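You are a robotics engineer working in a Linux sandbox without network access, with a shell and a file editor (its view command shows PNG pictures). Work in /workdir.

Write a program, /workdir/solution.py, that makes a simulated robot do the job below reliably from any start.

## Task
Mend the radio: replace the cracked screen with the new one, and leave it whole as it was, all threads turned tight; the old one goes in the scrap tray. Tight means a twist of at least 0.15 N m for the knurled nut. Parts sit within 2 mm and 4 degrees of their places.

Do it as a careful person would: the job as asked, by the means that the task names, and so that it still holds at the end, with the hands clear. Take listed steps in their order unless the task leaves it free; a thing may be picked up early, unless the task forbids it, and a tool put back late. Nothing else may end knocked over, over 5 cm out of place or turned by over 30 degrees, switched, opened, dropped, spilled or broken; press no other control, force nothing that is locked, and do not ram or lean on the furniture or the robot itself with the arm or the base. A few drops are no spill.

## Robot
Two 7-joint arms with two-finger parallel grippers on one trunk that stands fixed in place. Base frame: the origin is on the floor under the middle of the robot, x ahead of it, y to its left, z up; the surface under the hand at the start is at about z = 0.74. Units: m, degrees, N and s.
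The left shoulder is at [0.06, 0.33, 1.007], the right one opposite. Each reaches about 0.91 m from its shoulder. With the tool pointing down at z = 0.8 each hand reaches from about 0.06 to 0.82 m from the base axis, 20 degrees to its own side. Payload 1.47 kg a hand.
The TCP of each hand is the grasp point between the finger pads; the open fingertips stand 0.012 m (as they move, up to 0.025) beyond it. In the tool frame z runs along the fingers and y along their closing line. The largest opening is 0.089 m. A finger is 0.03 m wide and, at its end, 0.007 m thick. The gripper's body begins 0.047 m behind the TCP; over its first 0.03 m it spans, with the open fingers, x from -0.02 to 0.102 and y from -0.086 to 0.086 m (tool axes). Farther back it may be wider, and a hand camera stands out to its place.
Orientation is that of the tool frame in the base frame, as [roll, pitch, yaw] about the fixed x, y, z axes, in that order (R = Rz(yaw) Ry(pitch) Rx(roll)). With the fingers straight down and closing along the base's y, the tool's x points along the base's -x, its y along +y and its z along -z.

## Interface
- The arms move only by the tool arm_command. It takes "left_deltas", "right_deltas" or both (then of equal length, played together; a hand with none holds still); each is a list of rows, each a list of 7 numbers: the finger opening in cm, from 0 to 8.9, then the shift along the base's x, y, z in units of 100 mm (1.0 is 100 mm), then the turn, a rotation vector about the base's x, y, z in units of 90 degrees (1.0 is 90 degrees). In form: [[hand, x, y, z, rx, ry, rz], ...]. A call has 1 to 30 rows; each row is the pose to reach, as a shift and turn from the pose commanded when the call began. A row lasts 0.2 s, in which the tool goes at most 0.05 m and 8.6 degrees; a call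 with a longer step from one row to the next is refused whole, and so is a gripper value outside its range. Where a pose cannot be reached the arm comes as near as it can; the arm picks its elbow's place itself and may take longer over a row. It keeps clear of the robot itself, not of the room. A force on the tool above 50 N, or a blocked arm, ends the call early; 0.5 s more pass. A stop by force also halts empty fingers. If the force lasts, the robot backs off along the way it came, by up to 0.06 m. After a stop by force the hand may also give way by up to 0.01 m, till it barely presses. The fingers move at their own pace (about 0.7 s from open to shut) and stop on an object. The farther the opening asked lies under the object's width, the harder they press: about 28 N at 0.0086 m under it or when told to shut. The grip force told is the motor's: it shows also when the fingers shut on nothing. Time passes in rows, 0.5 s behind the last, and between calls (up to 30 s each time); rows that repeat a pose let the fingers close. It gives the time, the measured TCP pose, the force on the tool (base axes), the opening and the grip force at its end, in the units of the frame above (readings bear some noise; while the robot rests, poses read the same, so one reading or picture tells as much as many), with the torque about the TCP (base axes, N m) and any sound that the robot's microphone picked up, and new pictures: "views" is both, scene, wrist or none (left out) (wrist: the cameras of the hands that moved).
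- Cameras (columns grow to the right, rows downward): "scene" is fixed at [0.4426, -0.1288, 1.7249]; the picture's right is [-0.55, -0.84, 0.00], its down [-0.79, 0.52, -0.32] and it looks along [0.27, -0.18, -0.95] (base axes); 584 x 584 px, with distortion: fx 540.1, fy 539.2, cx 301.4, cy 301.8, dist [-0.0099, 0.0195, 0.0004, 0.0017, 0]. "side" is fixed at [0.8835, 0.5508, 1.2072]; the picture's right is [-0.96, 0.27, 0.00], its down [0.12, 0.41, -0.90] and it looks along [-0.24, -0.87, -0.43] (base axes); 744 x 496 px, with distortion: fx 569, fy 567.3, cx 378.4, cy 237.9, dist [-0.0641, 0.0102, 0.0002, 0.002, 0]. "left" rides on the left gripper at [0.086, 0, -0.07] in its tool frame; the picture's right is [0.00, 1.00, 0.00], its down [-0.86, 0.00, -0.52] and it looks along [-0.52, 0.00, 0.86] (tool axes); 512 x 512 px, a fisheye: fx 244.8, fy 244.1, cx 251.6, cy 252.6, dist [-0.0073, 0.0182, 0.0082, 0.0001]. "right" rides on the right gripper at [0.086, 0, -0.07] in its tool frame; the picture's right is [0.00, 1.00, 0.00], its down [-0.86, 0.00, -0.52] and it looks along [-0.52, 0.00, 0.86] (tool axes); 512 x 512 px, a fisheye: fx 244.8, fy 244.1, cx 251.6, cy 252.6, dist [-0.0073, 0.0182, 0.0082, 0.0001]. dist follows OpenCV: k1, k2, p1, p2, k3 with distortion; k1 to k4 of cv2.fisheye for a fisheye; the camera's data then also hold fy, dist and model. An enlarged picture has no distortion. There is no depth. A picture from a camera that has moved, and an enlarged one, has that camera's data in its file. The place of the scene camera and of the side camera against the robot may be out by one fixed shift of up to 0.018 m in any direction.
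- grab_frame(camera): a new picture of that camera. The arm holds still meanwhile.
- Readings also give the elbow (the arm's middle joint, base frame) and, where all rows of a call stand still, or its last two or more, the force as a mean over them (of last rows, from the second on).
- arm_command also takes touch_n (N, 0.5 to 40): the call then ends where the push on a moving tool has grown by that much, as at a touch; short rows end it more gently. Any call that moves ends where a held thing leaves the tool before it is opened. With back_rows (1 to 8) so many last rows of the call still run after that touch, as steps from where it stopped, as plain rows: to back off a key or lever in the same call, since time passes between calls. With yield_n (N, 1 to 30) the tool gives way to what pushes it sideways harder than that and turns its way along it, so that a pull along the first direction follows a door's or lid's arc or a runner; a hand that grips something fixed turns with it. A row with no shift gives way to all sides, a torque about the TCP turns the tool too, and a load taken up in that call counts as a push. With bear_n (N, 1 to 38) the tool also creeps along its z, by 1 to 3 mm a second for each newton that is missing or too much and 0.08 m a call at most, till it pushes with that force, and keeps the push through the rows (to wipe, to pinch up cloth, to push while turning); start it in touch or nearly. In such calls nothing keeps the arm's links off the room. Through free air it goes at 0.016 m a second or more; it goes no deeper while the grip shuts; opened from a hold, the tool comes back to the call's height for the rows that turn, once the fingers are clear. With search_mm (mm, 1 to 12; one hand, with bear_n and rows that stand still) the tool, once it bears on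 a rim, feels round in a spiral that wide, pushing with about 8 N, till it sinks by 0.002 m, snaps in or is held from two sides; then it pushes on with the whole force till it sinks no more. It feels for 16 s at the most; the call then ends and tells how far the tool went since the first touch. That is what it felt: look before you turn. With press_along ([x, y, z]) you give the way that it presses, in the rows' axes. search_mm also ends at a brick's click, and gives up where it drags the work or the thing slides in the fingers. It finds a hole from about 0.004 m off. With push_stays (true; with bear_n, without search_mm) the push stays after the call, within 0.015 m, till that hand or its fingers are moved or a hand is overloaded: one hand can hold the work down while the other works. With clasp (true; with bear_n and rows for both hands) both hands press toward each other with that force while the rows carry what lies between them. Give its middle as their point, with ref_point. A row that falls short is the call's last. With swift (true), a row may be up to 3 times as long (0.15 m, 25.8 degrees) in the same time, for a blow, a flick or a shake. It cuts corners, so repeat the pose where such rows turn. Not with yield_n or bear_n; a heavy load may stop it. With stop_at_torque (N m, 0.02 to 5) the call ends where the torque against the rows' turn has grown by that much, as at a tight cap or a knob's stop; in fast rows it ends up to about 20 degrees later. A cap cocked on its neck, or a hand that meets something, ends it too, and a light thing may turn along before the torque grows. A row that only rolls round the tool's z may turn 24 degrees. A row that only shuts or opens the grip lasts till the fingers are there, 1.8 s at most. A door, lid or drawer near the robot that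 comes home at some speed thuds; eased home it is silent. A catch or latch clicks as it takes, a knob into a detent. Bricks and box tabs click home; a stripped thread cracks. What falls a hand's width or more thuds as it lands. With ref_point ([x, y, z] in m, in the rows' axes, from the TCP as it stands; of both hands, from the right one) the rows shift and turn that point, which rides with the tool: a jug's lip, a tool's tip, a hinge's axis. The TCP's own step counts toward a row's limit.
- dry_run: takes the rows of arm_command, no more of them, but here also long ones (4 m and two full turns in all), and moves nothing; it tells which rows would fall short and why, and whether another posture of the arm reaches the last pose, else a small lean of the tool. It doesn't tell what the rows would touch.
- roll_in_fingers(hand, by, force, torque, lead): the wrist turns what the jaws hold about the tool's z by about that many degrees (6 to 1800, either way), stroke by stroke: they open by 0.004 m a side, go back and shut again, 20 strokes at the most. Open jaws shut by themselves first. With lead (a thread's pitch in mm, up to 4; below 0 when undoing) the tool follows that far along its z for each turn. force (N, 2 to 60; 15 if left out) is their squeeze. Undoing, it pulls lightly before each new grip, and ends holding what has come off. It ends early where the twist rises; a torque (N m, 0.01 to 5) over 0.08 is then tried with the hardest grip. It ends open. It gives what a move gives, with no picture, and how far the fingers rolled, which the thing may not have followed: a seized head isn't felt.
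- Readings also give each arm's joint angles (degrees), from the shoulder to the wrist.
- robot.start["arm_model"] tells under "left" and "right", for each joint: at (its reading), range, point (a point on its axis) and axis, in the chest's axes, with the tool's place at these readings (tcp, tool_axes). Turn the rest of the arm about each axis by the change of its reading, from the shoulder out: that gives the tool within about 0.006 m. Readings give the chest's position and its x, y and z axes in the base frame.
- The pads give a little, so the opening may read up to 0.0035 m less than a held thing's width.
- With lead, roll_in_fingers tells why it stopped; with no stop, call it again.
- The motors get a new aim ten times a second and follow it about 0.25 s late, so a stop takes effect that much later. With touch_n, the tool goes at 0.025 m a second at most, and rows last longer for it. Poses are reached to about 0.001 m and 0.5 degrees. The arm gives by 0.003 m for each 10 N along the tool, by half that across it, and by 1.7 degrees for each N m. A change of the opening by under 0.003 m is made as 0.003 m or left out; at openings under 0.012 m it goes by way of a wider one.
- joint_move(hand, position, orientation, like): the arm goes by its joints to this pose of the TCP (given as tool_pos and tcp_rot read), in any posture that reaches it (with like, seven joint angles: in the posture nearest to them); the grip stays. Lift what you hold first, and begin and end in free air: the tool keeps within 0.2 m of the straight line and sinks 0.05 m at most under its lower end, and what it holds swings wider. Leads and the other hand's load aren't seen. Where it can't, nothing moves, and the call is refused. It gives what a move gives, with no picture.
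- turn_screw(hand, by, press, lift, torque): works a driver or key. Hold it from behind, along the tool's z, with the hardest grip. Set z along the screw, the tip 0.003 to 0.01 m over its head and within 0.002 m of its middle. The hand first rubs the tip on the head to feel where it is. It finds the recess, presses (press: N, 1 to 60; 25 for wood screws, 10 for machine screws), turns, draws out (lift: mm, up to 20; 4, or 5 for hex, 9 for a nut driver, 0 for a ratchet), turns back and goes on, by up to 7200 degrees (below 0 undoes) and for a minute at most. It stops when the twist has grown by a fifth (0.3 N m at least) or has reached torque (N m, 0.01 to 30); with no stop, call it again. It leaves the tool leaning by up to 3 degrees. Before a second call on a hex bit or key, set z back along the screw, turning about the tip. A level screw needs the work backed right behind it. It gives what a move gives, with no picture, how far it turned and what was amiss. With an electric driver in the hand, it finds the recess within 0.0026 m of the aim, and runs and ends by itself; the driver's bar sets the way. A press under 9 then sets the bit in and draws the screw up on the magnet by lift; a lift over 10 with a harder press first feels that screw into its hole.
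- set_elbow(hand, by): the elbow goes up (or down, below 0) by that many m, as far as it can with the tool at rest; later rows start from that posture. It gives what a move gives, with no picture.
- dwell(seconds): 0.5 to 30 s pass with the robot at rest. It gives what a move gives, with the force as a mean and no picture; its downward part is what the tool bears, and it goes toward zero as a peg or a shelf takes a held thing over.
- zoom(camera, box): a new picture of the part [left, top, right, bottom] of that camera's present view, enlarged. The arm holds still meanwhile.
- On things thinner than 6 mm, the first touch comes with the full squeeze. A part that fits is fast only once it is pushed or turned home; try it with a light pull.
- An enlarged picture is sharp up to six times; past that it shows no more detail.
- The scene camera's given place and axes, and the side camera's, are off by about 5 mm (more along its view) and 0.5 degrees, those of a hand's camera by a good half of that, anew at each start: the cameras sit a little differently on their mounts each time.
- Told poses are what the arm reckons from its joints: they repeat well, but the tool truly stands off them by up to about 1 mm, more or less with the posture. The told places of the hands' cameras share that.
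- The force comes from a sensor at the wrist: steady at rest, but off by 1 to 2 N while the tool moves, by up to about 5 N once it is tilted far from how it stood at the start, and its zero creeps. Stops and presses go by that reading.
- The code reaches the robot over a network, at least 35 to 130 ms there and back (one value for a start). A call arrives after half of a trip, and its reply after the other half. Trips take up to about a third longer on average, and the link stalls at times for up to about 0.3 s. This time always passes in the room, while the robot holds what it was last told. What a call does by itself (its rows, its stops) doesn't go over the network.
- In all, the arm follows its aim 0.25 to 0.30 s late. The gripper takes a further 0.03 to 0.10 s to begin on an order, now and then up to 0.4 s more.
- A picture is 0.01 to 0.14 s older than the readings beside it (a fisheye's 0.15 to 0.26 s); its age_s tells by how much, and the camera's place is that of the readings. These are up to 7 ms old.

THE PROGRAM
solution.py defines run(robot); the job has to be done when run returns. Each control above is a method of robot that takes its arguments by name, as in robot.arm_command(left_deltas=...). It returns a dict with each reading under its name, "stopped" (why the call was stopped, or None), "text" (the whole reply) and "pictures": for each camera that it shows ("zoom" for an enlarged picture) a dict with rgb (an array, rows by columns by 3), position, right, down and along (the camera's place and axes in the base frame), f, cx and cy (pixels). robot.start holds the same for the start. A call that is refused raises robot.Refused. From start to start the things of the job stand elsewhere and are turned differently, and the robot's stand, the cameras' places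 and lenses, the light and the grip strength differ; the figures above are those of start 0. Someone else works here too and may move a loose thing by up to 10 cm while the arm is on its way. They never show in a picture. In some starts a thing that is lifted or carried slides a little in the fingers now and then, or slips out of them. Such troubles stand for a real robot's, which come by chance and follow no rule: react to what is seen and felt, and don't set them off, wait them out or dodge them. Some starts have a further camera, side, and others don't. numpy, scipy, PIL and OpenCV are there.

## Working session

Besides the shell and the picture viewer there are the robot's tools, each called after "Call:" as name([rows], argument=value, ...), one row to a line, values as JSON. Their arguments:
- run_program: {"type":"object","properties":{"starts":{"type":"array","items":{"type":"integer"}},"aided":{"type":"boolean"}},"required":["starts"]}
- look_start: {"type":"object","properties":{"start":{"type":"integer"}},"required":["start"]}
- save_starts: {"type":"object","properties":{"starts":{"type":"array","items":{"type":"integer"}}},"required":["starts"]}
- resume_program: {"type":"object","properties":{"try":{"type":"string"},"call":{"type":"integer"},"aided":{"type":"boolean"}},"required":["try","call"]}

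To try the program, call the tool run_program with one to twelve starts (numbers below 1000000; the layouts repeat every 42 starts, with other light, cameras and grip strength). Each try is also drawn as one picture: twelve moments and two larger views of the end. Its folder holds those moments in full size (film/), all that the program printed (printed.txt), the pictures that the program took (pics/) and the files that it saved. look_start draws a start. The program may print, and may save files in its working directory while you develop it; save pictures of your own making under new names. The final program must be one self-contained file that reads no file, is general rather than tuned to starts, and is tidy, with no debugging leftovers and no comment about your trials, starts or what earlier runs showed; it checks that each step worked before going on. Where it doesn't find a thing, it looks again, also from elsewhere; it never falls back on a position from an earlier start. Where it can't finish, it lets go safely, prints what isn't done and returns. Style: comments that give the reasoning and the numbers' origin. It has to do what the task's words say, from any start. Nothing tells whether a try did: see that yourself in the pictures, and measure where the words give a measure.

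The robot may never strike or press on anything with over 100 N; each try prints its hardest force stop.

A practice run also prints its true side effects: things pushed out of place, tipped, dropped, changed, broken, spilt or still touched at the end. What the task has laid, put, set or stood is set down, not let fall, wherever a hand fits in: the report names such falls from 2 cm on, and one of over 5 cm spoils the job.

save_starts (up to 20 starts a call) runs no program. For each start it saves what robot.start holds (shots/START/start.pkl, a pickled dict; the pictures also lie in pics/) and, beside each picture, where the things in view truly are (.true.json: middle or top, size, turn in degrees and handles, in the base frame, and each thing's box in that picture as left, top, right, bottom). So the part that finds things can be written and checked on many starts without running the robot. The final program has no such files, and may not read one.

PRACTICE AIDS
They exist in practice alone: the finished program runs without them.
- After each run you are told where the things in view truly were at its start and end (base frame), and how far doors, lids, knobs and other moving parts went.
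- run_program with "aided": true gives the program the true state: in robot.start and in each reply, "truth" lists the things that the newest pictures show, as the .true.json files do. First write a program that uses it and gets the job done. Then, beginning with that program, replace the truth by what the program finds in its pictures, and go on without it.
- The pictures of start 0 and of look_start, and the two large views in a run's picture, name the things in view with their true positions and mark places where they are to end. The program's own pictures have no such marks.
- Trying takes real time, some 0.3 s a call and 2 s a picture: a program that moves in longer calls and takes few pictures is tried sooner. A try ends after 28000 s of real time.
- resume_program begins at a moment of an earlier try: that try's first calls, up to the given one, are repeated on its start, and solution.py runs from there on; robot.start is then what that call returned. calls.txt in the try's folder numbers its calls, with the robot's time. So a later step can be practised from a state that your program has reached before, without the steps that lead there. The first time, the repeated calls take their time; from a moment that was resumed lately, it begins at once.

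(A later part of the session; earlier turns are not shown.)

```bash
cd /workdir && python lg.py 020_start1 200 300 230
```

```text
[337.7 #200] fit BODY recognise (524.0 -378.5 739.6 | 0.0 0.0 -53.5) d (0.2 -0.0 -0.4 | 0.0 0.0 0.1) q 0.87 pic 200
[340.3 #201] r move 9 [5 -21.96 -28.98 -62.03 0.07 0.07 -47.66] -> [486.8 -406 844] [-180.0 0.0 -53.7] F [0.2 0.1 0.0] Mz -0.01 w 0.0501 j 4.1 45.0 |
[343.2 #202] r move 11 [5 0.05 0.04 -51 0 0 0.05] {touch_n: 5} -> [487.4 -405.7 793.1] [-180.0 0.0 -53.7] F [0.1 -0.1 0.0] Mz -0.01 w 0.0501 j 11.5 48.6 |
[344.2 #203] r set_fingers 1 [0 0 0 0 0 0 0] -> [486.7 -405.9 792.6] [-180.0 0.0 -53.7] F [0.2 -0.1 0.2] Mz -0.02 w 0.032 j 11.5 48.6 |
[345.2 #204] r move 2 [0 0 0 0 0 0 0] -> [486.7 -405.9 792.6] [-180.0 0.0 -53.7] F [0.1 0.0 0.1] Mz -0.01 w 0.032 j 11.5 48.6 |
[345.2 #205] fit SCREEN take_hold (486.4 -405.6 761.0 | 0.0 0.0 -53.7) d (-0.6 -0.3 0.0 | 0.0 0.0 -0.1) q 0.99 pic 205
[345.2 #205] fit SCREEN take_hold (486.0 -405.2 760.4 | -0.0 0.2 -53.6) d (-0.5 -0.0 -0.6 | -0.0 0.2 0.1) q 0.99 pic 205
[347.5 #206] r move 7 [0 0 0 54.6 0 0 0] -> [486.9 -406.2 847.6] [-180.0 0.1 -53.7] F [0.4 0.0 -0.6] Mz -0.01 w 0.032 j 3.8 45.0 |
[351.4 #207] r move 16 [0 149.4 276.9 0 0 0 72.76] -> [635.9 -128.7 847.1] [179.8 0.0 19.1] F [0.1 -0.1 -0.5] Mz -0.01 w 0.032 j 38.5 14.1 |
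[351.4 #208] fit TRAY recognise (635.0 -129.6 739.0 | 0.0 0.0 109.8) d (-0.1 1.1 -1.0 | 0.0 0.0 -0.1) q 0.74 pic 208
[351.4 #208] fit TRAY recognise (635.0 -129.6 739.0 | 0.0 0.0 109.8) d (1.4 4.8 -1.0 | 0.0 0.0 -1.2) q 0.74 pic 208
[351.4 #208] fit TRAY recognise (663.0 -194.2 740.0 | 0.0 0.0 119.3) d (17.6 15.2 0.0 | 0.0 0.0 -12.7) q 0.10 pic 208
[353.1 #209] r move 4 [0 -0.85 -0.54 0.15 0.06 0.02 0.03] -> [635.3 -129.6 847.2] [179.8 0.0 19.1] F [0.4 0.1 -0.5] Mz 0.0 w 0.032 j 38.3 14.1 |
[353.1 #210] fit SCREEN check_hold (634.5 -130.1 815.2 | -0.3 0.2 19.2) d (0.1 -0.0 0.1 | -0.0 0.0 0.0) q 0.99 pic 210
[353.1 #210] hold cracked screen True (-0.4 0.0 31.6 | 180.0 0.0 -0.0) -> (-0.3 0.1 31.5 | 180.0 -0.0 -0.0)
[354.7 #211] r move 4 [0 -0.07 0.02 -0.01 0.1 0.02 0.02] -> [635.3 -129.6 847.1] [179.8 0.0 19.1] F [0.2 0.0 -0.6] Mz -0.01 w 0.032 j 38.3 14.1 |
[357.7 #212] r move 12 [0 0 0.04 -59.89 0.07 0.02 0.03] {touch_n: 4} -> [635.9 -129.6 787.2] [-179.7 0.2 19.1] F [0.2 0.2 -0.5] Mz 0.0 w 0.032 j 43.6 15.2 |
[360.0 #213] r move 11 [0 0 0 -20 0 0 0] {touch_n: 2.5} -> [635.9 -129.4 775.6] [-179.7 0.1 19.1] F [0.4 0.2 0.2] Mz -0.01 w 0.032 j 44.7 15.5 | stopped in row 8 : TOUCH
[361.2 #214] r move 5 [0 0 0 -8.13 0 0 0] {touch_n: 2.5} -> [636.1 -129.4 775.6] [-179.7 0.1 19.1] F [0.1 0.1 0.4] Mz -0.01 w 0.032 j 44.7 15.5 | stopped in row 3 : TOUCH
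[362.2 #215] r set_fingers 1 [5 0 0 0 0 0 0] -> [636 -129.4 775.6] [-179.7 0.1 19.1] F [0.3 0.0 -0.1] Mz -0.01 w 0.0501 j 44.7 15.5 |
[363.7 #216] r move 4 [5 0 0 68.4 0 0 0] -> [635.2 -129.3 844.1] [-179.7 0.1 19.1] F [0.3 -0.1 -0.4] Mz -0.01 w 0.0501 j 38.3 13.3 |
[365.3 #217] r move 5 [5 -38.07 -13.32 9 -0.04 0 0.02] -> [597.5 -142.9 853.1] [-179.7 0.1 19.1] F [0.4 0.0 -0.2] Mz -0.01 w 0.0501 j 30.1 12.8 |
[365.3 #218] fit SCREEN recognise (635.8 -129.4 743.7 | 0.0 0.0 19.2) d (0.9 -0.1 -0.3 | 0.0 0.0 0.0) q 0.99 pic 218
done: put the cracked screen in the scrap tray
[368.1 #219] r move 10 [5 -88.26 -234.16 52.97 -0.09 -0.04 -25.15] -> [508.8 -377.1 906.1] [-179.8 -0.2 -6.0] F [0.2 0.0 -0.3] Mz 0.0 w 0.0501 j 0.7 0.0 |
[368.1 #220] fit BODY recognise (524.1 -378.5 739.7 | 0.0 0.0 -53.6) d (0.0 0.2 -0.3 | 0.0 0.0 -0.0) q 0.86 pic 220
[371.3 #221] r move 12 [5 -75.24 337.18 -57.03 -0.08 0.04 43.81] -> [434.1 -39.6 848.6] [179.8 0.1 37.7] F [0.3 0.1 -0.1] Mz -0.01 w 0.0501 j 14.7 11.3 |
[371.3 #222] fit SCREEN recognise (465.4 -15.1 739.9 | 0.0 0.0 168.4) d (-0.0 -0.2 -0.1 | 0.0 0.0 0.1) q 1.00 pic 222
[374.1 #223] r move 10 [5 31.52 24.62 -4.88 0.07 -0.02 -49.4] -> [465.1 -15.3 844.5] [-179.9 0.3 -11.5] F [0.2 0.0 -0.2] Mz -0.01 w 0.0501 j 20.7 60.2 |
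[377.8 #224] r move 15 [5 0.08 0.05 -72.15 -0.05 -0.08 -0.03] {touch_n: 5} -> [465.7 -15.4 772.1] [-179.9 0.0 -11.5] F [0.2 0.1 -0.2] Mz -0.01 w 0.0501 j 29.5 66.1 |
[379.0 #225] r set_fingers 1 [0 0 0 0 0 0 0] -> [465.6 -15.5 772.1] [-179.9 0.0 -11.5] F [0.3 0.0 -0.1] Mz 0.0 w 0.0 j 29.5 66.1 |
[380.3 #226] r set_fingers 1 [5 0 0 0 0 0 0] -> [465.6 -15.5 772.1] [-179.9 0.0 -11.5] F [0.2 0.0 -0.2] Mz 0.0 w 0.0501 j 29.5 66.1 |
fit the new screen: the fingers did not shut on the new screen
[381.9 #227] r move 5 [5 0 0 72 0 0 0] -> [465.7 -15.3 844.5] [-179.8 -0.1 -11.5] F [0.1 0.0 -0.1] Mz -0.02 w 0.0501 j 20.7 60.8 |
[385.2 #228] r move 13 [5 43.83 -361.77 62 0 0 5.65] -> [509.4 -377 906.4] [180.0 -0.2 -5.9] F [0.1 -0.1 -0.2] Mz -0.01 w 0.0501 j 0.7 0.1 |
[385.2 #229] fit BODY recognise (524.4 -378.4 739.7 | 0.0 0.0 -53.6) d (0.1 0.2 -0.3 | 0.0 0.0 0.0) q 0.87 pic 229
[388.4 #230] r move 12 [5 -75.48 337.26 -57.12 -0.02 0.06 43.78] -> [433.6 -39.8 848.7] [-180.0 -0.2 37.6] F [0.2 -0.2 -0.2] Mz -0.01 w 0.0501 j 13.3 9.5 |
[388.4 #231] fit SCREEN recognise (466.1 -15.3 740.0 | 0.0 0.0 171.3) d (-0.8 -0.0 -0.0 | 0.0 0.0 2.9) q 0.13 pic 231
[388.4 #231] fit SCREEN recognise (410.1 -20.8 739.7 | 0.0 0.0 171.0) d (0.3 -0.3 -0.3 | 0.0 0.0 -3.0) q 1.00 pic 231
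[388.4 #231] fit SCREEN recognise (427.4 32.9 740.0 | 0.0 0.0 0.0) d (0.0 0.0 0.0 | 0.0 0.0 0.0) q 0.00 pic 231
[390.3 #232] r move 5 [5 -53.58 -7.59 0.09 -0.04 0.05 3.68] -> [380.2 -47.6 848.8] [180.0 -0.1 41.5] F [0.1 0.0 0.0] Mz -0.01 w 0.0501 j 3.2 2.4 |
[390.3 #233] fit SCREEN recognise (410.2 -20.5 739.9 | 0.0 0.0 171.0) d (-0.0 -0.3 -0.1 | 0.0 0.0 -0.0) q 1.00 pic 233
[393.1 #234] r move 10 [5 30.03 26.87 -4.94 -0.01 0.03 -50.42] -> [410.2 -21 844] [-180.0 0.1 -8.8] F [0.1 0.1 0.0] Mz 0.0 w 0.0501 j 12.2 58.2 |
[396.8 #235] r move 15 [5 0 0.14 -72 0 -0.03 -0.05] {touch_n: 5} -> [410.3 -20.4 772.2] [-180.0 0.1 -8.8] F [0.0 0.0 -0.1] Mz -0.01 w 0.0501 j 22.4 65.5 |
[398.0 #236] r set_fingers 1 [0 0 0 0 0 0 0] -> [410.7 -20.3 772.1] [-180.0 0.1 -8.8] F [0.3 0.0 0.0] Mz -0.01 w 0.032 j 22.4 65.5 |
[399.0 #237] r move 2 [0 0 0 0 0 0 0] -> [410.6 -20.3 772.1] [-180.0 0.1 -8.8] F [0.3 0.0 0.0] Mz -0.01 w 0.032 j 22.4 65.5 |
[399.0 #238] fit SCREEN take_hold (410.1 -20.3 740.0 | 0.0 0.0 171.3) d (0.1 -0.2 0.0 | 0.0 0.0 0.3) q 1.00 pic 238
[399.0 #238] fit SCREEN take_hold (409.6 -20.2 739.6 | -0.1 -0.2 171.2) d (0.5 -0.0 -0.4 | -0.1 -0.2 -0.1) q 1.00 pic 238
[401.9 #239] r move 10 [0 0 0 76.1 0 0 0] -> [410.2 -20.5 848.5] [-179.9 0.0 -8.8] F [0.3 0.1 -0.4] Mz -0.01 w 0.032 j 11.5 57.6 |
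[406.3 #240] r move 19 [0 77.59 -385.55 0 0.05 0.09 -44.73] -> [488.4 -406.1 848.5] [179.9 0.1 -53.6] F [0.1 0.3 -0.5] Mz -0.01 w 0.032 j 3.8 44.5 |
[406.3 #241] fit BODY check_radio (524.1 -378.6 740.0 | 0.0 0.0 -53.6) d (-0.0 -0.3 0.0 | 0.0 0.0 -0.0) q 0.90 pic 241
[406.3 #242] fit SCREEN check_hold (487.7 -405.4 816.0 | -0.1 -0.2 126.4) d (-0.1 -0.1 0.0 | -0.1 0.0 0.0) q 1.00 pic 242
[406.3 #242] hold new screen True (-0.5 0.1 32.1 | -180.0 -0.1 179.9) -> (-0.4 0.1 32.1 | 179.9 -0.1 179.9)
[408.1 #243] r move 4 [0 -0.54 -0.09 -0.15 -0.02 0.07 -0.08] -> [486.9 -406.1 848.4] [179.9 0.1 -53.6] F [0.3 0.0 -0.3] Mz 0.0 w 0.032 j 3.5 44.4 |
[410.7 #244] r move 10 [0 0.16 -0.02 -46.1 0.01 0 -0.04] {touch_n: 4} -> [487.7 -405.6 802.4] [179.9 0.1 -53.6] F [0.2 0.1 -0.3] Mz -0.01 w 0.032 j 10.0 47.2 |
[412.7 #245] r move 7 [0 0 0 -13 0 0 -0] {touch_n: 3} -> [487.4 -405.7 793.2] [179.9 0.1 -53.6] F [0.0 0.0 0.1] Mz 0.0 w 0.032 j 11.3 47.7 | stopped in row 7 : TOUCH
[413.8 #246] r move 3 [0 0 0 -4.13 0 0 -0] {touch_n: 3} -> [487.5 -405.7 793.2] [179.9 0.1 -53.6] F [0.0 0.0 0.0] Mz -0.01 w 0.032 j 11.3 47.7 | stopped in row 3 : TOUCH
[415.1 #247] r set_fingers 1 [5 0 0 0 0 0 0] -> [487.5 -405.7 793.1] [179.9 0.1 -53.6] F [0.1 -0.1 -0.1] Mz 0.0 w 0.0501 j 11.3 47.7 |
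done: fit the new screen
[416.5 #248] r move 4 [5 0 0 50.8 0 0 0] -> [487.2 -406 844.2] [179.9 0.1 -53.6] F [0.1 0.0 -0.3] Mz -0.01 w 0.0501 j 4.2 44.9 |
[419.0 #249] r move 9 [5 21.74 29.15 62 0.02 -0.16 47.77] -> [509.6 -377 905.5] [-179.9 0.0 -6.0] F [0.1 0.2 -0.2] Mz 0.0 w 0.0501 j 0.9 0.2 |
[419.0 #250] fit BODY recognise (523.9 -378.4 739.4 | 0.0 0.0 -53.6) d (-0.3 -0.0 -0.6 | 0.0 0.0 -0.0) q 0.86 pic 250
[421.4 #251] r move 8 [5 58.85 -167.43 -61.85 -0.03 0.01 -16.9] -> [568.4 -544.1 843.9] [-180.0 0.3 -22.9] F [0.1 0.0 -0.1] Mz 0.0 w 0.0501 j 23.9 3.1 |
[421.4 #252] fit FRAME recognise (605.7 -559.9 740.3 | 0.0 0.0 -53.0) d (0.4 0.7 0.3 | 0.0 0.0 0.5) q 1.00 pic 252
[423.6 #253] r move 7 [6.2 37.53 -15.55 0.03 -0.06 -0.07 -30.09] -> [606.3 -559.8 843.9] [179.9 -0.2 -52.8] F [0.2 0.2 -0.2] Mz -0.01 w 0.062 j 30.8 32.1 |
[427.4 #254] r move 16 [6.2 -0.17 -0.03 -76.97 0.07 0.01 -0.05] {touch_n: 5} -> [605.8 -559.7 766.5] [179.9 -0.1 -52.8] F [0.1 0.1 0.0] Mz 0.0 w 0.062 j 38.1 32.4 |
[429.0 #255] r set_fingers 1 [0 0 0 0 0 0 0] -> [605.7 -559.6 766.5] [179.9 -0.2 -52.8] F [0.2 0.2 -0.1] Mz 0.0 w 0.0452 j 38.1 32.4 |
[430.1 #256] r move 2 [0 0 0 0 0 0 0] -> [605.7 -559.6 766.5] [179.9 -0.2 -52.8] F [0.2 0.2 0.0] Mz 0.0 w 0.0452 j 38.1 32.4 |
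[430.1 #257] fit FRAME take_hold (605.8 -560.2 740.0 | 0.0 0.0 -52.8) d (0.3 -0.2 0.0 | 0.0 0.0 0.1) q 0.80 pic 257
[430.1 #257] fit FRAME take_hold (605.7 -560.2 739.7 | -0.0 -0.4 -52.7) d (-0.1 -0.1 -0.3 | -0.0 -0.4 0.1) q 0.80 pic 257
[432.9 #258] r move 10 [0 0 0 77 0 0 0] -> [604.9 -559.6 844.5] [179.9 -0.2 -52.8] F [0.2 0.1 -0.4] Mz -0.01 w 0.0452 j 30.5 31.7 |
[435.7 #259] r move 11 [0 -118.97 154.87 0 -0.22 -0.04 -0.59] -> [486.6 -405.1 843.5] [-180.0 0.0 -53.4] F [0.0 0.1 -0.2] Mz -0.02 w 0.0452 j 3.9 44.0 |
[435.7 #260] fit BODY check_radio (524.0 -378.6 740.0 | 0.0 0.0 -53.6) d (0.2 -0.0 0.0 | 0.0 0.0 -0.0) q 0.89 pic 260
[435.7 #261] fit FRAME check_hold (486.5 -405.6 816.5 | 0.1 -0.2 -53.3) d (-0.1 -0.0 -0.2 | 0.0 0.0 -0.0) q 0.79 pic 261
[435.7 #261] fit FRAME check_hold (486.5 -405.6 816.5 | 0.1 -0.2 -53.3) d (-0.1 -0.0 -0.2 | 0.0 0.0 -0.0) q 0.79 pic 261
[435.7 #261] hold screen frame True (0.5 0.3 26.5 | -179.9 -0.2 0.0) -> (0.4 0.3 26.7 | -179.9 -0.2 0.1)
[437.5 #262] r move 4 [0 0.24 -0.25 0.15 -0.1 0 -0.05] -> [486.6 -405.2 843.5] [-180.0 0.0 -53.3] F [0.0 0.1 -0.2] Mz -0.02 w 0.0452 j 3.9 44.0 |
[439.6 #263] r move 7 [0 0.11 -0.03 -33.19 -0.08 -0.01 -0.08] {touch_n: 4} -> [486.5 -405.2 810.9] [-180.0 -0.5 -53.8] F [0.2 0.2 -0.2] Mz 0.0 w 0.0452 j 8.0 45.7 |
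[442.6 #264] r move 12 [0 0 0 -22 0 0 -0] {touch_n: 3} -> [487.2 -405.1 792.5] [-180.0 -0.4 -53.8] F [0.1 0.2 0.1] Mz -0.01 w 0.0452 j 10.8 46.3 | stopped in row 12 : TOUCH
[443.6 #265] r move 2 [0 0 0 -3.84 0 0 -0] {touch_n: 3} -> [487.3 -405.1 792.5] [-180.0 -0.5 -53.8] F [0.3 0.2 -0.2] Mz -0.01 w 0.0452 j 10.7 46.3 | stopped in row 2 : TOUCH
[444.7 #266] r set_fingers 1 [6.2 0 0 0 0 0 0] -> [487.2 -405.1 792.4] [-180.0 -0.5 -53.8] F [0.1 0.0 -0.3] Mz -0.01 w 0.062 j 10.8 46.3 |
done: fit the screen frame
[446.1 #267] r move 4 [6.2 0 0 51.5 0 0 0] -> [487.1 -405.3 844.5] [-179.9 -0.5 -53.9] F [0.0 0.1 -0.3] Mz -0.02 w 0.062 j 3.7 44.8 |
[448.6 #268] r move 9 [6.2 22.13 28.27 62 0.23 0.14 47.59] -> [508.8 -376.7 906.4] [-180.0 -0.2 -6.0] F [0.1 0.1 -0.1] Mz -0.01 w 0.062 j 0.5 0.2 |
[448.6 #269] fit BODY recognise (524.0 -378.2 739.7 | 0.0 0.0 -53.6) d (-0.3 0.2 -0.3 | 0.0 0.0 0.1) q 0.83 pic 269
[448.6 #269] fit BODY recognise (526.6 -378.6 742.5 | 0.0 0.0 126.4) d (-0.3 -0.5 2.5 | 0.0 0.0 0.4) q 0.37 pic 269
[448.6 #269] fit BODY recognise (524.0 -378.2 739.7 | 0.0 0.0 -53.6) d (-1.4 -1.4 -0.3 | 0.0 0.0 0.4) q 0.83 pic 269
[448.6 #269] fit BODY recognise (461.9 -294.2 739.7 | 0.0 0.0 126.6) d (-8.1 -1.0 -0.3 | 0.0 0.0 -2.4) q 0.10 pic 269
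[448.6 #269] fit BODY recognise (461.8 -294.0 739.7 | 0.0 0.0 -53.5) d (7.8 1.1 -0.3 | 0.0 0.0 -2.5) q 0.09 pic 269
[451.8 #270] r move 10 [6.2 -175.58 -178.52 -10.12 0.02 0.06 -33.52] -> [333.3 -555.3 895.8] [-180.0 -0.1 -39.6] F [0.0 0.1 0.0] Mz -0.01 w 0.062 j -16.9 2.3 |
[451.8 #271] fit PLATE recognise (345.6 -565.5 740.4 | 0.0 0.0 -53.5) d (0.7 0.1 0.4 | 0.0 0.0 0.1) q 1.00 pic 271
[455.2 #272] r move 13 [3.5 15.38 -7.73 -51.94 0 0.03 76.05] -> [348.3 -563 843.8] [180.0 -0.1 36.3] F [-0.1 0.1 -0.1] Mz 0.0 w 0.0352 j -7.4 -72.9 |
[458.3 #273] r move 12 [3.5 0.14 -0.04 -59.94 -0.02 0.02 0.06] {touch_n: 5} -> [348.9 -563.2 784.6] [-179.9 -0.1 36.3] F [0.1 0.1 -0.1] Mz -0.01 w 0.0352 j 2.8 -76.7 |
[459.3 #274] r set_fingers 1 [0 0 0 0 0 0 0] -> [348.9 -563.3 784.6] [180.0 -0.1 36.3] F [0.0 1.2 1.3] Mz 0.08 w 0.014 j 2.8 -76.6 |
[460.4 #275] r move 2 [0 0 0 0 0 0 0] -> [348.9 -563.2 784.6] [-179.9 -0.1 36.4] F [0.3 -0.3 0.2] Mz 0.06 w 0.014 j 2.8 -76.7 |
[460.4 #276] fit PLATE take_hold (345.6 -565.5 740.0 | 0.0 0.0 -53.5) d (0.0 0.1 0.0 | 0.0 0.0 0.0) q 0.98 pic 276
[460.4 #276] fit PLATE take_hold (345.6 -565.5 740.0 | -0.1 -0.0 -53.4) d (-0.0 -0.0 0.0 | -0.1 -0.0 0.0) q 0.98 pic 276
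[463.2 #277] r move 10 [0 0 0 76.59 0 0 0] -> [349.1 -563.2 861.4] [180.0 -0.1 36.3] F [0.2 0.0 -1.2] Mz -0.01 w 0.014 j -9.7 -72.2 |
[465.9 #278] r move 10 [0 97.94 128.02 -0.17 0.14 -0.02 -0.23] -> [446.3 -434.8 860.5] [-179.9 -0.1 36.3] F [0.0 0.0 -1.2] Mz -0.01 w 0.014 j -3.9 -51.3 |
[465.9 #279] fit BODY check_radio (523.6 -378.0 740.0 | 0.0 0.0 -53.6) d (-0.5 -0.2 0.0 | 0.0 0.0 0.0) q 0.83 pic 279
[465.9 #280] fit PLATE check_hold (443.1 -437.0 815.9 | -0.1 -0.0 -53.6) d (0.0 0.1 -0.1 | 0.0 0.0 -0.0) q 0.94 pic 280
[465.9 #280] hold face plate True (-4.1 -0.0 44.6 | 179.9 0.1 89.9) -> (-4.0 0.0 44.7 | 179.9 0.1 89.9)
[468.2 #281] r move 7 [0 80.17 59.32 0.22 -0.02 -0.01 0.05] -> [527 -375.3 861.1] [-179.9 -0.1 36.3] F [0.1 -0.1 -1.2] Mz -0.01 w 0.014 j 8.0 -41.9 |
[470.3 #282] r move 7 [0 -0.07 -0.12 -33.13 -0.01 0 0.01] {touch_n: 4} -> [527 -375.8 828] [-179.9 -0.1 36.3] F [0.1 0.2 -1.1] Mz -0.01 w 0.014 j 11.7 -41.9 |
[473.1 #283] r move 11 [0 0 0 -21 0 0 -0] {touch_n: 3} -> [527.4 -376.1 810.6] [-179.9 -0.1 36.3] F [0.0 0.2 -0.9] Mz -0.01 w 0.014 j 13.9 -41.9 | stopped in row 11 : TOUCH
[474.3 #284] r move 2 [0 0 0 -3.93 0 0 -0] {touch_n: 3} -> [527.1 -375.3 810.5] [180.0 -0.1 36.3] F [0.2 0.2 -0.3] Mz 0.02 w 0.014 j 13.8 -41.8 | stopped in row 2 : TOUCH
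[475.3 #285] r set_fingers 1 [3.5 0 0 0 0 0 0] -> [527.1 -375.3 810.5] [180.0 -0.1 36.3] F [0.1 0.0 -0.3] Mz -0.01 w 0.0352 j 13.8 -41.8 |
done: fit the face plate
[476.6 #286] r move 3 [3.5 0 0 33.5 0 0 0] -> [526.5 -375.5 843.4] [180.0 -0.1 36.3] F [0.1 0.0 -0.3] Mz -0.01 w 0.0352 j 9.7 -41.9 |
[479.0 #287] r move 9 [3.5 -17.71 -0.36 78 -0.1 0.07 -42.2] -> [509.1 -376.2 922.1] [-180.0 -0.2 -5.7] F [0.3 0.1 -0.3] Mz -0.01 w 0.0352 j -0.7 -0.2 |
[479.0 #288] fit PLATE recognise (524.0 -378.1 766.0 | 0.0 0.0 -53.6) d (0.5 -0.3 -0.0 | 0.0 0.0 0.0) q 1.00 pic 288
[481.6 #289] r move 9 [3.5 -214.04 54.66 -78.03 0 0.06 7.89] -> [295.2 -321 843.5] [-179.8 0.0 2.0] F [0.3 0.0 -0.2] Mz 0.0 w 0.0352 j -39.0 -1.4 |
[481.6 #290] fit NUT recognise (336.2 -320.1 739.4 | 0.0 0.0 -15.8) d (1.2 0.2 -0.6 | 0.0 0.0 0.0) q 1.00 pic 290
[483.4 #291] r move 5 [4 41.11 1.22 0.15 -0.06 -0.01 12.14] -> [336.6 -320.4 843.3] [-180.0 0.1 14.2] F [0.1 0.1 -0.3] Mz -0.01 w 0.0404 j -27.1 -12.0 |
[487.3 #292] r move 16 [4 -0.12 0.09 -75.79 0.01 -0.03 -0] {touch_n: 5} -> [336.3 -320.2 768.5] [-180.0 0.1 14.2] F [0.2 0.1 -0.2] Mz -0.01 w 0.0404 j -9.8 -11.9 |
[488.3 #293] r set_fingers 1 [0 0 0 0 0 0 0] -> [336.1 -320.2 768.2] [-180.0 0.1 14.2] F [0.1 0.1 0.1] Mz -0.02 w 0.0248 j -9.8 -11.9 |
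[489.4 #294] r move 2 [0 0 0 0 0 0 0] -> [336.1 -320.2 768.3] [-180.0 0.1 14.2] F [0.1 0.1 0.0] Mz -0.01 w 0.0248 j -9.8 -11.9 |
[489.4 #295] fit NUT take_hold (336.0 -320.3 740.0 | 0.0 0.0 -15.8) d (-0.1 -0.3 0.0 | 0.0 0.0 0.0) q 1.00 pic 295
[489.4 #295] fit NUT take_hold (335.0 -320.7 739.2 | -0.3 0.0 -15.8) d (-0.8 -0.6 -0.8 | -0.3 0.0 -0.0) q 1.00 pic 295
[492.2 #296] r move 10 [0 0 0 76.3 0 0 0] -> [335.6 -320 844.6] [-180.0 0.1 14.2] F [0.2 0.0 -0.6] Mz -0.01 w 0.0248 j -27.5 -11.8 |
[494.4 #297] r move 8 [0 109.71 -36.06 0 0 0 -18.1] -> [445.5 -356.6 844.2] [179.7 0.1 -3.6] F [0.0 0.2 -0.4] Mz -0.01 w 0.0248 j -4.2 0.3 |
[494.4 #298] fit PLATE check_radio (523.8 -377.6 766.0 | 0.0 0.0 -53.6) d (-0.6 0.2 0.0 | 0.0 0.0 0.0) q 1.00 pic 298
[496.6 #299] r roll 7 [0 0 0 0 0.1 0.23 152.5] -> [445.4 -356.3 844.7] [-179.6 0.1 148.6] F [0.1 -0.1 -0.4] Mz 0.0 w 0.0248 j -4.3 -151.2 |
[498.1 #300] r move 4 [0 -0.31 0.53 0.03 0.09 -0.04 0] -> [445.4 -356.1 844.5] [-179.8 0.1 148.3] F [0.1 0.0 -0.4] Mz 0.0 w 0.0248 j -4.3 -151.1 |
```

```bash
cd /workdir && wc -l src/*.py && cat src/a_vision.py
```

```text
  301 src/a_vision.py
 1008 src/all.py
  189 src/b_arm.py
  518 src/c_job.py
 2016 total
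from functools import partial
from itertools import product

import cv2
import numpy as np
from scipy.optimize import least_squares
from scipy.spatial.transform import Rotation

MM = 0.001
TABLE = 0.74
UP = np.array([0.0, 0.0, 1.0])


# ---------------------------------------------------------------- poses (4 x 4 matrices)

def pose(x=0.0, y=0.0, z=0.0, yaw=0.0, pitch=0.0, roll=0.0):
    T = np.eye(4)
    T[:3, :3] = Rotation.from_euler('xyz', [roll, pitch, yaw], degrees=True).as_matrix()
    T[:3, 3] = x, y, z
    return T


def nudge(v):
    """The pose of a shift (m) and a rotation vector (rad)."""
    T = np.eye(4)
    T[:3, :3] = Rotation.from_rotvec(v[3:]).as_matrix()
    T[:3, 3] = v[:3]
    return T


def apply(T, points):
    return np.asarray(points) @ T[:3, :3].T + T[:3, 3]


def shifted(T, shift):
    T = T.copy()
    T[:3, 3] += shift
    return T


def moved(T, shift, turn):
    """T shifted, and turned about its own origin by a rotation vector (degrees), both in base axes."""
    T = shifted(T, shift)
    T[:3, :3] = Rotation.from_rotvec(turn, degrees=True).as_matrix() @ T[:3, :3]
    return T


def yaw_of(T):
    return np.degrees(np.arctan2(T[1, 0], T[0, 0]))


def wrap(degrees):
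    return (degrees + 180) % 360 - 180


def rotvec(A, B):
    """The turn (degrees, base axes) from pose A to pose B."""
    return Rotation.from_matrix(B[:3, :3] @ A[:3, :3].T).as_rotvec(degrees=True)


def apart(A, B):
    return np.linalg.norm(A[:3, 3] - B[:3, 3]), np.linalg.norm(rotvec(A, B))


inv = np.linalg.inv


# ---------------------------------------------------------------- what the parts look like

COLOURS = {'mat': (0, 0, 0), 'pale': (0.33, -0.04, 0.1), 'dark': (0.36, 0.03, -1.1), 'blue': (-0.1, 0.7, -0.5),
           'brass': (0.58, -0.75, -0.1), 'red': (1.5, 0, -1.05), 'board': (-0.3, -0.5, -0.4)}

WHITE, BLACK = np.array([1.0, 0, 0]), np.array([0, -0.5, -0.5])
BLUE, BRASS, RED = np.array([0, -1.0, 1]), np.array([1.0, 0, -1]), np.array([1.0, -1, 0])


class Loop:
    """A level rounded rectangle (all in mm) across which a mix of R, G and B falls from the inside outward."""

    def __init__(self, size, radius, z, mix, at=(0, 0), others=(), bare=False, hole=False):
        half = np.array(size) / 2 - radius
        points, normals = [], []
        for quarter, signs in enumerate([(1, 1), (-1, 1), (-1, -1), (1, -1)]):
            centre = at + half * signs
            steps = int(radius * np.pi / 2 / 1.0)
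            for angle in (quarter + (np.arange(steps) + 0.5) / max(steps, 1)) * np.pi / 2:
                normals.append(np.array([np.cos(angle), np.sin(angle)]))
                points.append(centre + radius * normals[-1])
            normal = np.round([np.cos((quarter + 1) * np.pi / 2), np.sin((quarter + 1) * np.pi / 2)])
            along, length = np.array([-normal[1], normal[0]]), 2 * half[quarter % 2]
            for s in np.linspace(1, length - 1, int(length / 1.5)):
                normals.append(normal)
                points.append(centre + radius * normal + s * along)
        self.points = np.c_[points, np.full(len(points), z)] * MM
        self.normals = np.c_[normals, np.zeros(len(points))]
        self.levels = np.array([self.points] + [self.points - self.normals * inset * MM + UP * (height - z) * MM
                                                for inset, height in others])
        self.mix, self.bare, self.hole = -mix if hole else mix, bare, hole

    def outline(self, eye):
        """The points that stand out against the background as seen from `eye`, and which of them are of use."""
        ray = self.levels - eye
        level = ((ray * self.normals).sum(-1) / abs(ray[..., 2]) * (-1 if self.hole else 1)).argmax(0)
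        facing = (ray[0] * self.normals).sum(-1) * (1 if self.hole else -1) > 0
        return self.levels[level, np.arange(len(level))], ~(facing & self.bare)


def ring(diameter, z, mix, **more):
    return Loop((diameter, diameter), diameter / 2, z, mix, **more)


class Shape:
    def __init__(self, size, colour, period, area, loops):
        self.size, self.colour, self.period = np.array(size) * MM, colour, period
        self.area, self.loops = loops[:area], loops
        self.top = loops[0].points[0, 2]
        self.radius = np.hypot(*self.size[:2]) / 2


PLATE = Shape((170, 150, 34), 'pale', 360, 4, [
    Loop((170, 150), 12, 16, WHITE, others=[(0, 0)]),
    Loop((45, 45), 0, 16, WHITE, at=(-46, 14), bare=True, hole=True),
    Loop((45, 45), 0, 16, WHITE, at=(46, 14), bare=True, hole=True),
    Loop((61, 41), 0, 16, WHITE, at=(0, -46), bare=True, hole=True)])
BODY = Shape((170, 150, 66), 'dark', 360, 1, [
    Loop((170, 150), 12, 26, BLACK, bare=True),
    ring(38.2, 43.5, WHITE, at=(-46, 14)), ring(34, 43.5, WHITE, at=(-46, 14), hole=True),
    ring(38.2, 43.5, WHITE, at=(46, 14)), ring(34, 43.5, WHITE, at=(46, 14), hole=True)])
FRAME = Shape((65, 45, 17.5), 'blue', 180, 2, [
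    Loop((65, 45), 2, 12, BLUE, others=[(0, 0), (2.5, 17.5)]),
    Loop((47, 27), 0, 17.5, BLUE, others=[(0, 15)], hole=True)])
SCREEN = Shape((52, 32, 19), 'pale', 180, 1, [Loop((46, 26), 0, 19, WHITE)])
NUT = Shape((24.5, 24.5, 14), 'brass', 0, 1, [ring(24, 14, BRASS, bare=True), ring(6.6, 14, BRASS, hole=True)])
TRAY = Shape((130, 100, 25), 'red', 180, 1, [Loop((130, 100), 8, 25, RED, others=[(0, 0)])])


# ---------------------------------------------------------------- pictures

class View:
    """A picture with its camera. Boxes in `blockers` (pose, low corner, high corner) hide what lies behind them."""

    def __init__(self, picture, camera=None, mat=None, blockers=()):
        self.picture, self.blockers = picture, blockers
        self.rgb = cv2.GaussianBlur(picture['rgb'].astype(np.float32), (0, 0), 0.7)
        told = np.array([picture[key] for key in ('right', 'down', 'along', 'position')]).T
        self.camera = np.r_[told, [[0, 0, 0, 1]]] if camera is None else camera
        self.mat = self.mat_tone() if mat is None else mat

    def mat_tone(self):
        points = grid((0.55, -0.05), (0.25, 0.45), TABLE, 0.005)
        tones = self.tones(points)[self.shows(points)]
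        teal = tones[(tones[:, 0] < -0.2) & (abs(tones[:, 1]) < 0.25)]
        return np.median(teal if len(teal) > 100 else tones, axis=0)

    def project(self, points):
        camera, picture = self.camera, self.picture
        x, y, z = np.moveaxis((points - camera[:3, 3]) @ camera[:3, :3], -1, 0)
        k = picture.get('dist')
        if picture.get('model') == 'fisheye':
            r = np.maximum(np.hypot(x, y), 1e-9)
            t = np.arctan2(r, z)
            scale = t * np.polyval([k[3], k[2], k[1], k[0], 1], t * t) / r
            a, b = x * scale, y * scale
        else:
            a, b = x / np.maximum(z, 1e-6), y / np.maximum(z, 1e-6)
            if k is not None:
                r2 = np.minimum(a * a + b * b, 2)
                scale = np.polyval([k[4], k[1], k[0], 1], r2)
                a, b = (a * scale + 2 * k[2] * a * b + k[3] * (r2 + 2 * a * a),
                        b * scale + 2 * k[3] * a * b + k[2] * (r2 + 2 * b * b))
        return np.stack([picture['cx'] + picture['f'] * a, picture['cy'] + picture.get('fy', picture['f']) * b], -1)

    def shows(self, points):
        """Which points lie in the picture and behind no blocker."""
        pixels = self.project(points)
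        seen = ((pixels > 2) & (pixels < np.array(self.rgb.shape[1::-1]) - 3)).all(-1)
        seen &= (points - self.camera[:3, 3]) @ self.camera[:3, 2] > 0
        for T, low, high in self.blockers:
            eye = apply(inv(T), self.camera[:3, 3])
            ray = apply(inv(T), points) - eye + 1e-12
            a, b = (low - eye) / ray, (high - eye) / ray
            enter, leave = np.minimum(a, b).max(-1), np.maximum(a, b).min(-1)
            seen &= ~((enter < leave) & (leave > 0) & (enter < 1))
        return seen

    def sample(self, pixels):
        pixels = pixels.astype(np.float32)
        return cv2.remap(self.rgb, pixels[..., 0], pixels[..., 1], cv2.INTER_LINEAR)

    def tones(self, points):
        """log(R / G), log(B / G) and log(G) at these points."""
        logs = np.log(self.sample(self.project(points)) + 4)
        return np.stack([logs[..., 0] - logs[..., 1], logs[..., 2] - logs[..., 1], logs[..., 1]], -1)

    def colours(self, points):
        """The name of the colour at each of a grid of points; '' where it is not seen."""
        tones = (self.tones(points) - self.mat)[..., None, :]
        nearest = (((tones - list(COLOURS.values())) * [1, 1, 0.3]) ** 2).sum(-1).argmin(-1)
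        return np.where(self.shows(points), np.array(list(COLOURS))[nearest], '')


def grid(centre, half, z, step):
    xs, ys = (c + np.arange(-round(h / step), round(h / step) + 1) * step for c, h in zip(centre, half))
    return np.stack(np.meshgrid(xs, ys, [z], indexing='ij'), -1)[:, :, 0]


def candidates(view, shape, z, centre, half, count=3):
    """Rough poses (score, pose), best first: where the shape's colour fills its outline and not the band round it."""
    step = 2 * MM if shape.radius > 0.05 or max(half) > 0.2 else MM
    points = grid(centre, np.array(half) + shape.radius, z + shape.top, step)
    colours = view.colours(points)
    found = ((colours == shape.colour) + 0.4 * (colours == '')).astype(np.float32)
    n, band = int((shape.radius + 8 * MM) / step), np.ones((2 * round(4 * MM / step) + 1,) * 2, np.uint8)
    yaws = np.arange(0, shape.period or 1, 3 if shape.radius > 0.05 else 6)
    best, best_yaw = np.full(found.shape, -1.0), np.zeros(found.shape)
    for yaw in yaws:
        inside, holes = np.zeros((2, 2 * n + 1, 2 * n + 1), np.uint8)
        for loop in shape.area:
            corners = np.round((apply(pose(yaw=yaw), loop.points)[:, 1::-1] / step + n) * 16).astype(np.int32)
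            cv2.fillPoly(holes if loop.hole else inside, [corners], 1, shift=4)
        rim = cv2.dilate(inside, band) - inside + holes
        inside -= holes
        score = cv2.filter2D(found, -1, inside / inside.sum() - rim / rim.sum(), borderType=cv2.BORDER_CONSTANT)
        best_yaw[score > best] = yaw
        best = np.maximum(best, score)
    result = []
    for _ in range(count):
        i, j = np.unravel_index(best.argmax(), best.shape)
        result.append((best[i, j], pose(*points[i, j, :2], z, best_yaw[i, j])))
        best[np.linalg.norm(points - points[i, j], axis=-1) < shape.radius] = -1
    return result


def match_edges(view, shape, T, span):
    """Looks across each visible edge point, `span` metres either way, for the strongest step of its colour.

    Returns the points in the part's axes, their normals and found places in the picture, and each step's contrast."""
    eye = apply(inv(T), view.camera[:3, 3])
    points, normals, mixes = [], [], []
    for loop in shape.loops:
        outline, keep = loop.outline(eye)
        keep &= view.shows(apply(T, outline))
        points.append(outline[keep])
        normals.append(loop.normals[keep])
        mixes.append(np.tile(loop.mix, (keep.sum(), 1)))
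    points, normals, mixes = map(np.concatenate, (points, normals, mixes))
    if len(points) < 12:
        return np.zeros((0, 3)), np.zeros((0, 2)), np.zeros((0, 2)), np.zeros(0), np.zeros(0)
    pixels = view.project(apply(T, points))
    outward = view.project(apply(T, points + normals * MM)) - pixels
    along = view.project(apply(T, points + np.cross(UP, normals) * MM)) - pixels
    across = along[:, ::-1] * [1, -1] / np.linalg.norm(along, axis=1, keepdims=True)
    scale = (across * outward).sum(1)
    across, scale = across * np.sign(scale)[:, None], abs(scale) / MM
    reach = max(2.0, span * np.median(scale))
    steps = np.arange(-np.ceil(reach) - 2, np.ceil(reach) + 2.1, 0.5)
    lines = pixels[:, None] + across[:, None] * steps[:, None]
    rgb = sum(view.sample(lines + along[:, None] * s) for s in (-0.4, 0, 0.4)) / 3
    profile = (rgb * mixes[:, None]).sum(-1)
    fall = (profile[:, :-4] - profile[:, 4:]) / (rgb.mean((1, 2))[:, None] + 10)
    steps, rows = steps[2:-2], np.arange(len(points))
    peak = (fall * np.exp(-0.5 * (steps / reach) ** 2))[:, 1:-1].argmax(1) + 1
    before, top, after = (fall[rows, peak + d] for d in (-1, 0, 1))
    offset = steps[peak] + 0.5 * np.clip(0.5 * (after - before) / np.maximum(2 * top - before - after, 1e-6), -1, 1)
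    return points, across, pixels + across * offset[:, None], top, offset / scale


CONTRAST = 0.08
LYING, FREE = (20, 20, 0, 0, 0, 10), (4, 4, 4, 4, 4, 4)
RADIANS = np.array([MM] * 3 + [np.pi / 180] * 3)


def fit(view, shape, T, loose=LYING, spans=(4, 2, 1, 0.6)):
    """Moves the shape onto the edges in the view. Returns its pose and the share of its edges that were found."""
    loose = np.array(loose) * RADIANS * [1, 1, 1, 1, 1, shape.period > 0]
    x = np.zeros(6)
    for span in spans:
        points, across, found, contrast, _ = match_edges(view, shape, T @ nudge(x * loose), span * MM)

        def misfit(x):
            return ((view.project(apply(T @ nudge(x * loose), points)) - found) * across).sum(1)
        slope = np.stack([(misfit(x + 1e-3 * e) - misfit(x)) / 1e-3 for e in np.eye(6)], 1)
        for tolerance in (4 * span, 2 * span, span, span):
            error = misfit(x)
            weight = (contrast > CONTRAST) / (1 + (error / tolerance) ** 2) ** 2 / 4
            x -= np.linalg.solve(slope.T * weight @ slope + np.eye(6), slope.T * weight @ error + x)
    *_, contrast, offset = match_edges(view, shape, T @ nudge(x * loose), MM)
    return T @ nudge(x * loose), np.mean((contrast > CONTRAST) & (abs(offset) < 0.6 * MM)) if len(offset) else 0.0


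def calibrate(sightings, z):
    """The camera's true seat on the hand (in its own axes) from (camera, pose of one level thing) at several rolls."""
    loose = np.array([3, 3, 3, 0.4, 0.4, 0.4]) * RADIANS
    first = sightings[0][1]

    def misfit(x):
        true = pose(first[0, 3] + x[6] * MM, first[1, 3] + x[7] * MM, z, yaw_of(first) + x[8])
        seen = [camera @ nudge(x[:6] * loose) @ inv(camera) @ T for camera, T in sightings]
        return np.concatenate([x[:6]] + [np.r_[(T - true)[:3, 3] / (0.25 * MM), rotvec(true, T) / 0.12] for T in seen])
    result = least_squares(misfit, np.zeros(9))
    return result.x[:6] * loose, abs(result.fun).max()
```

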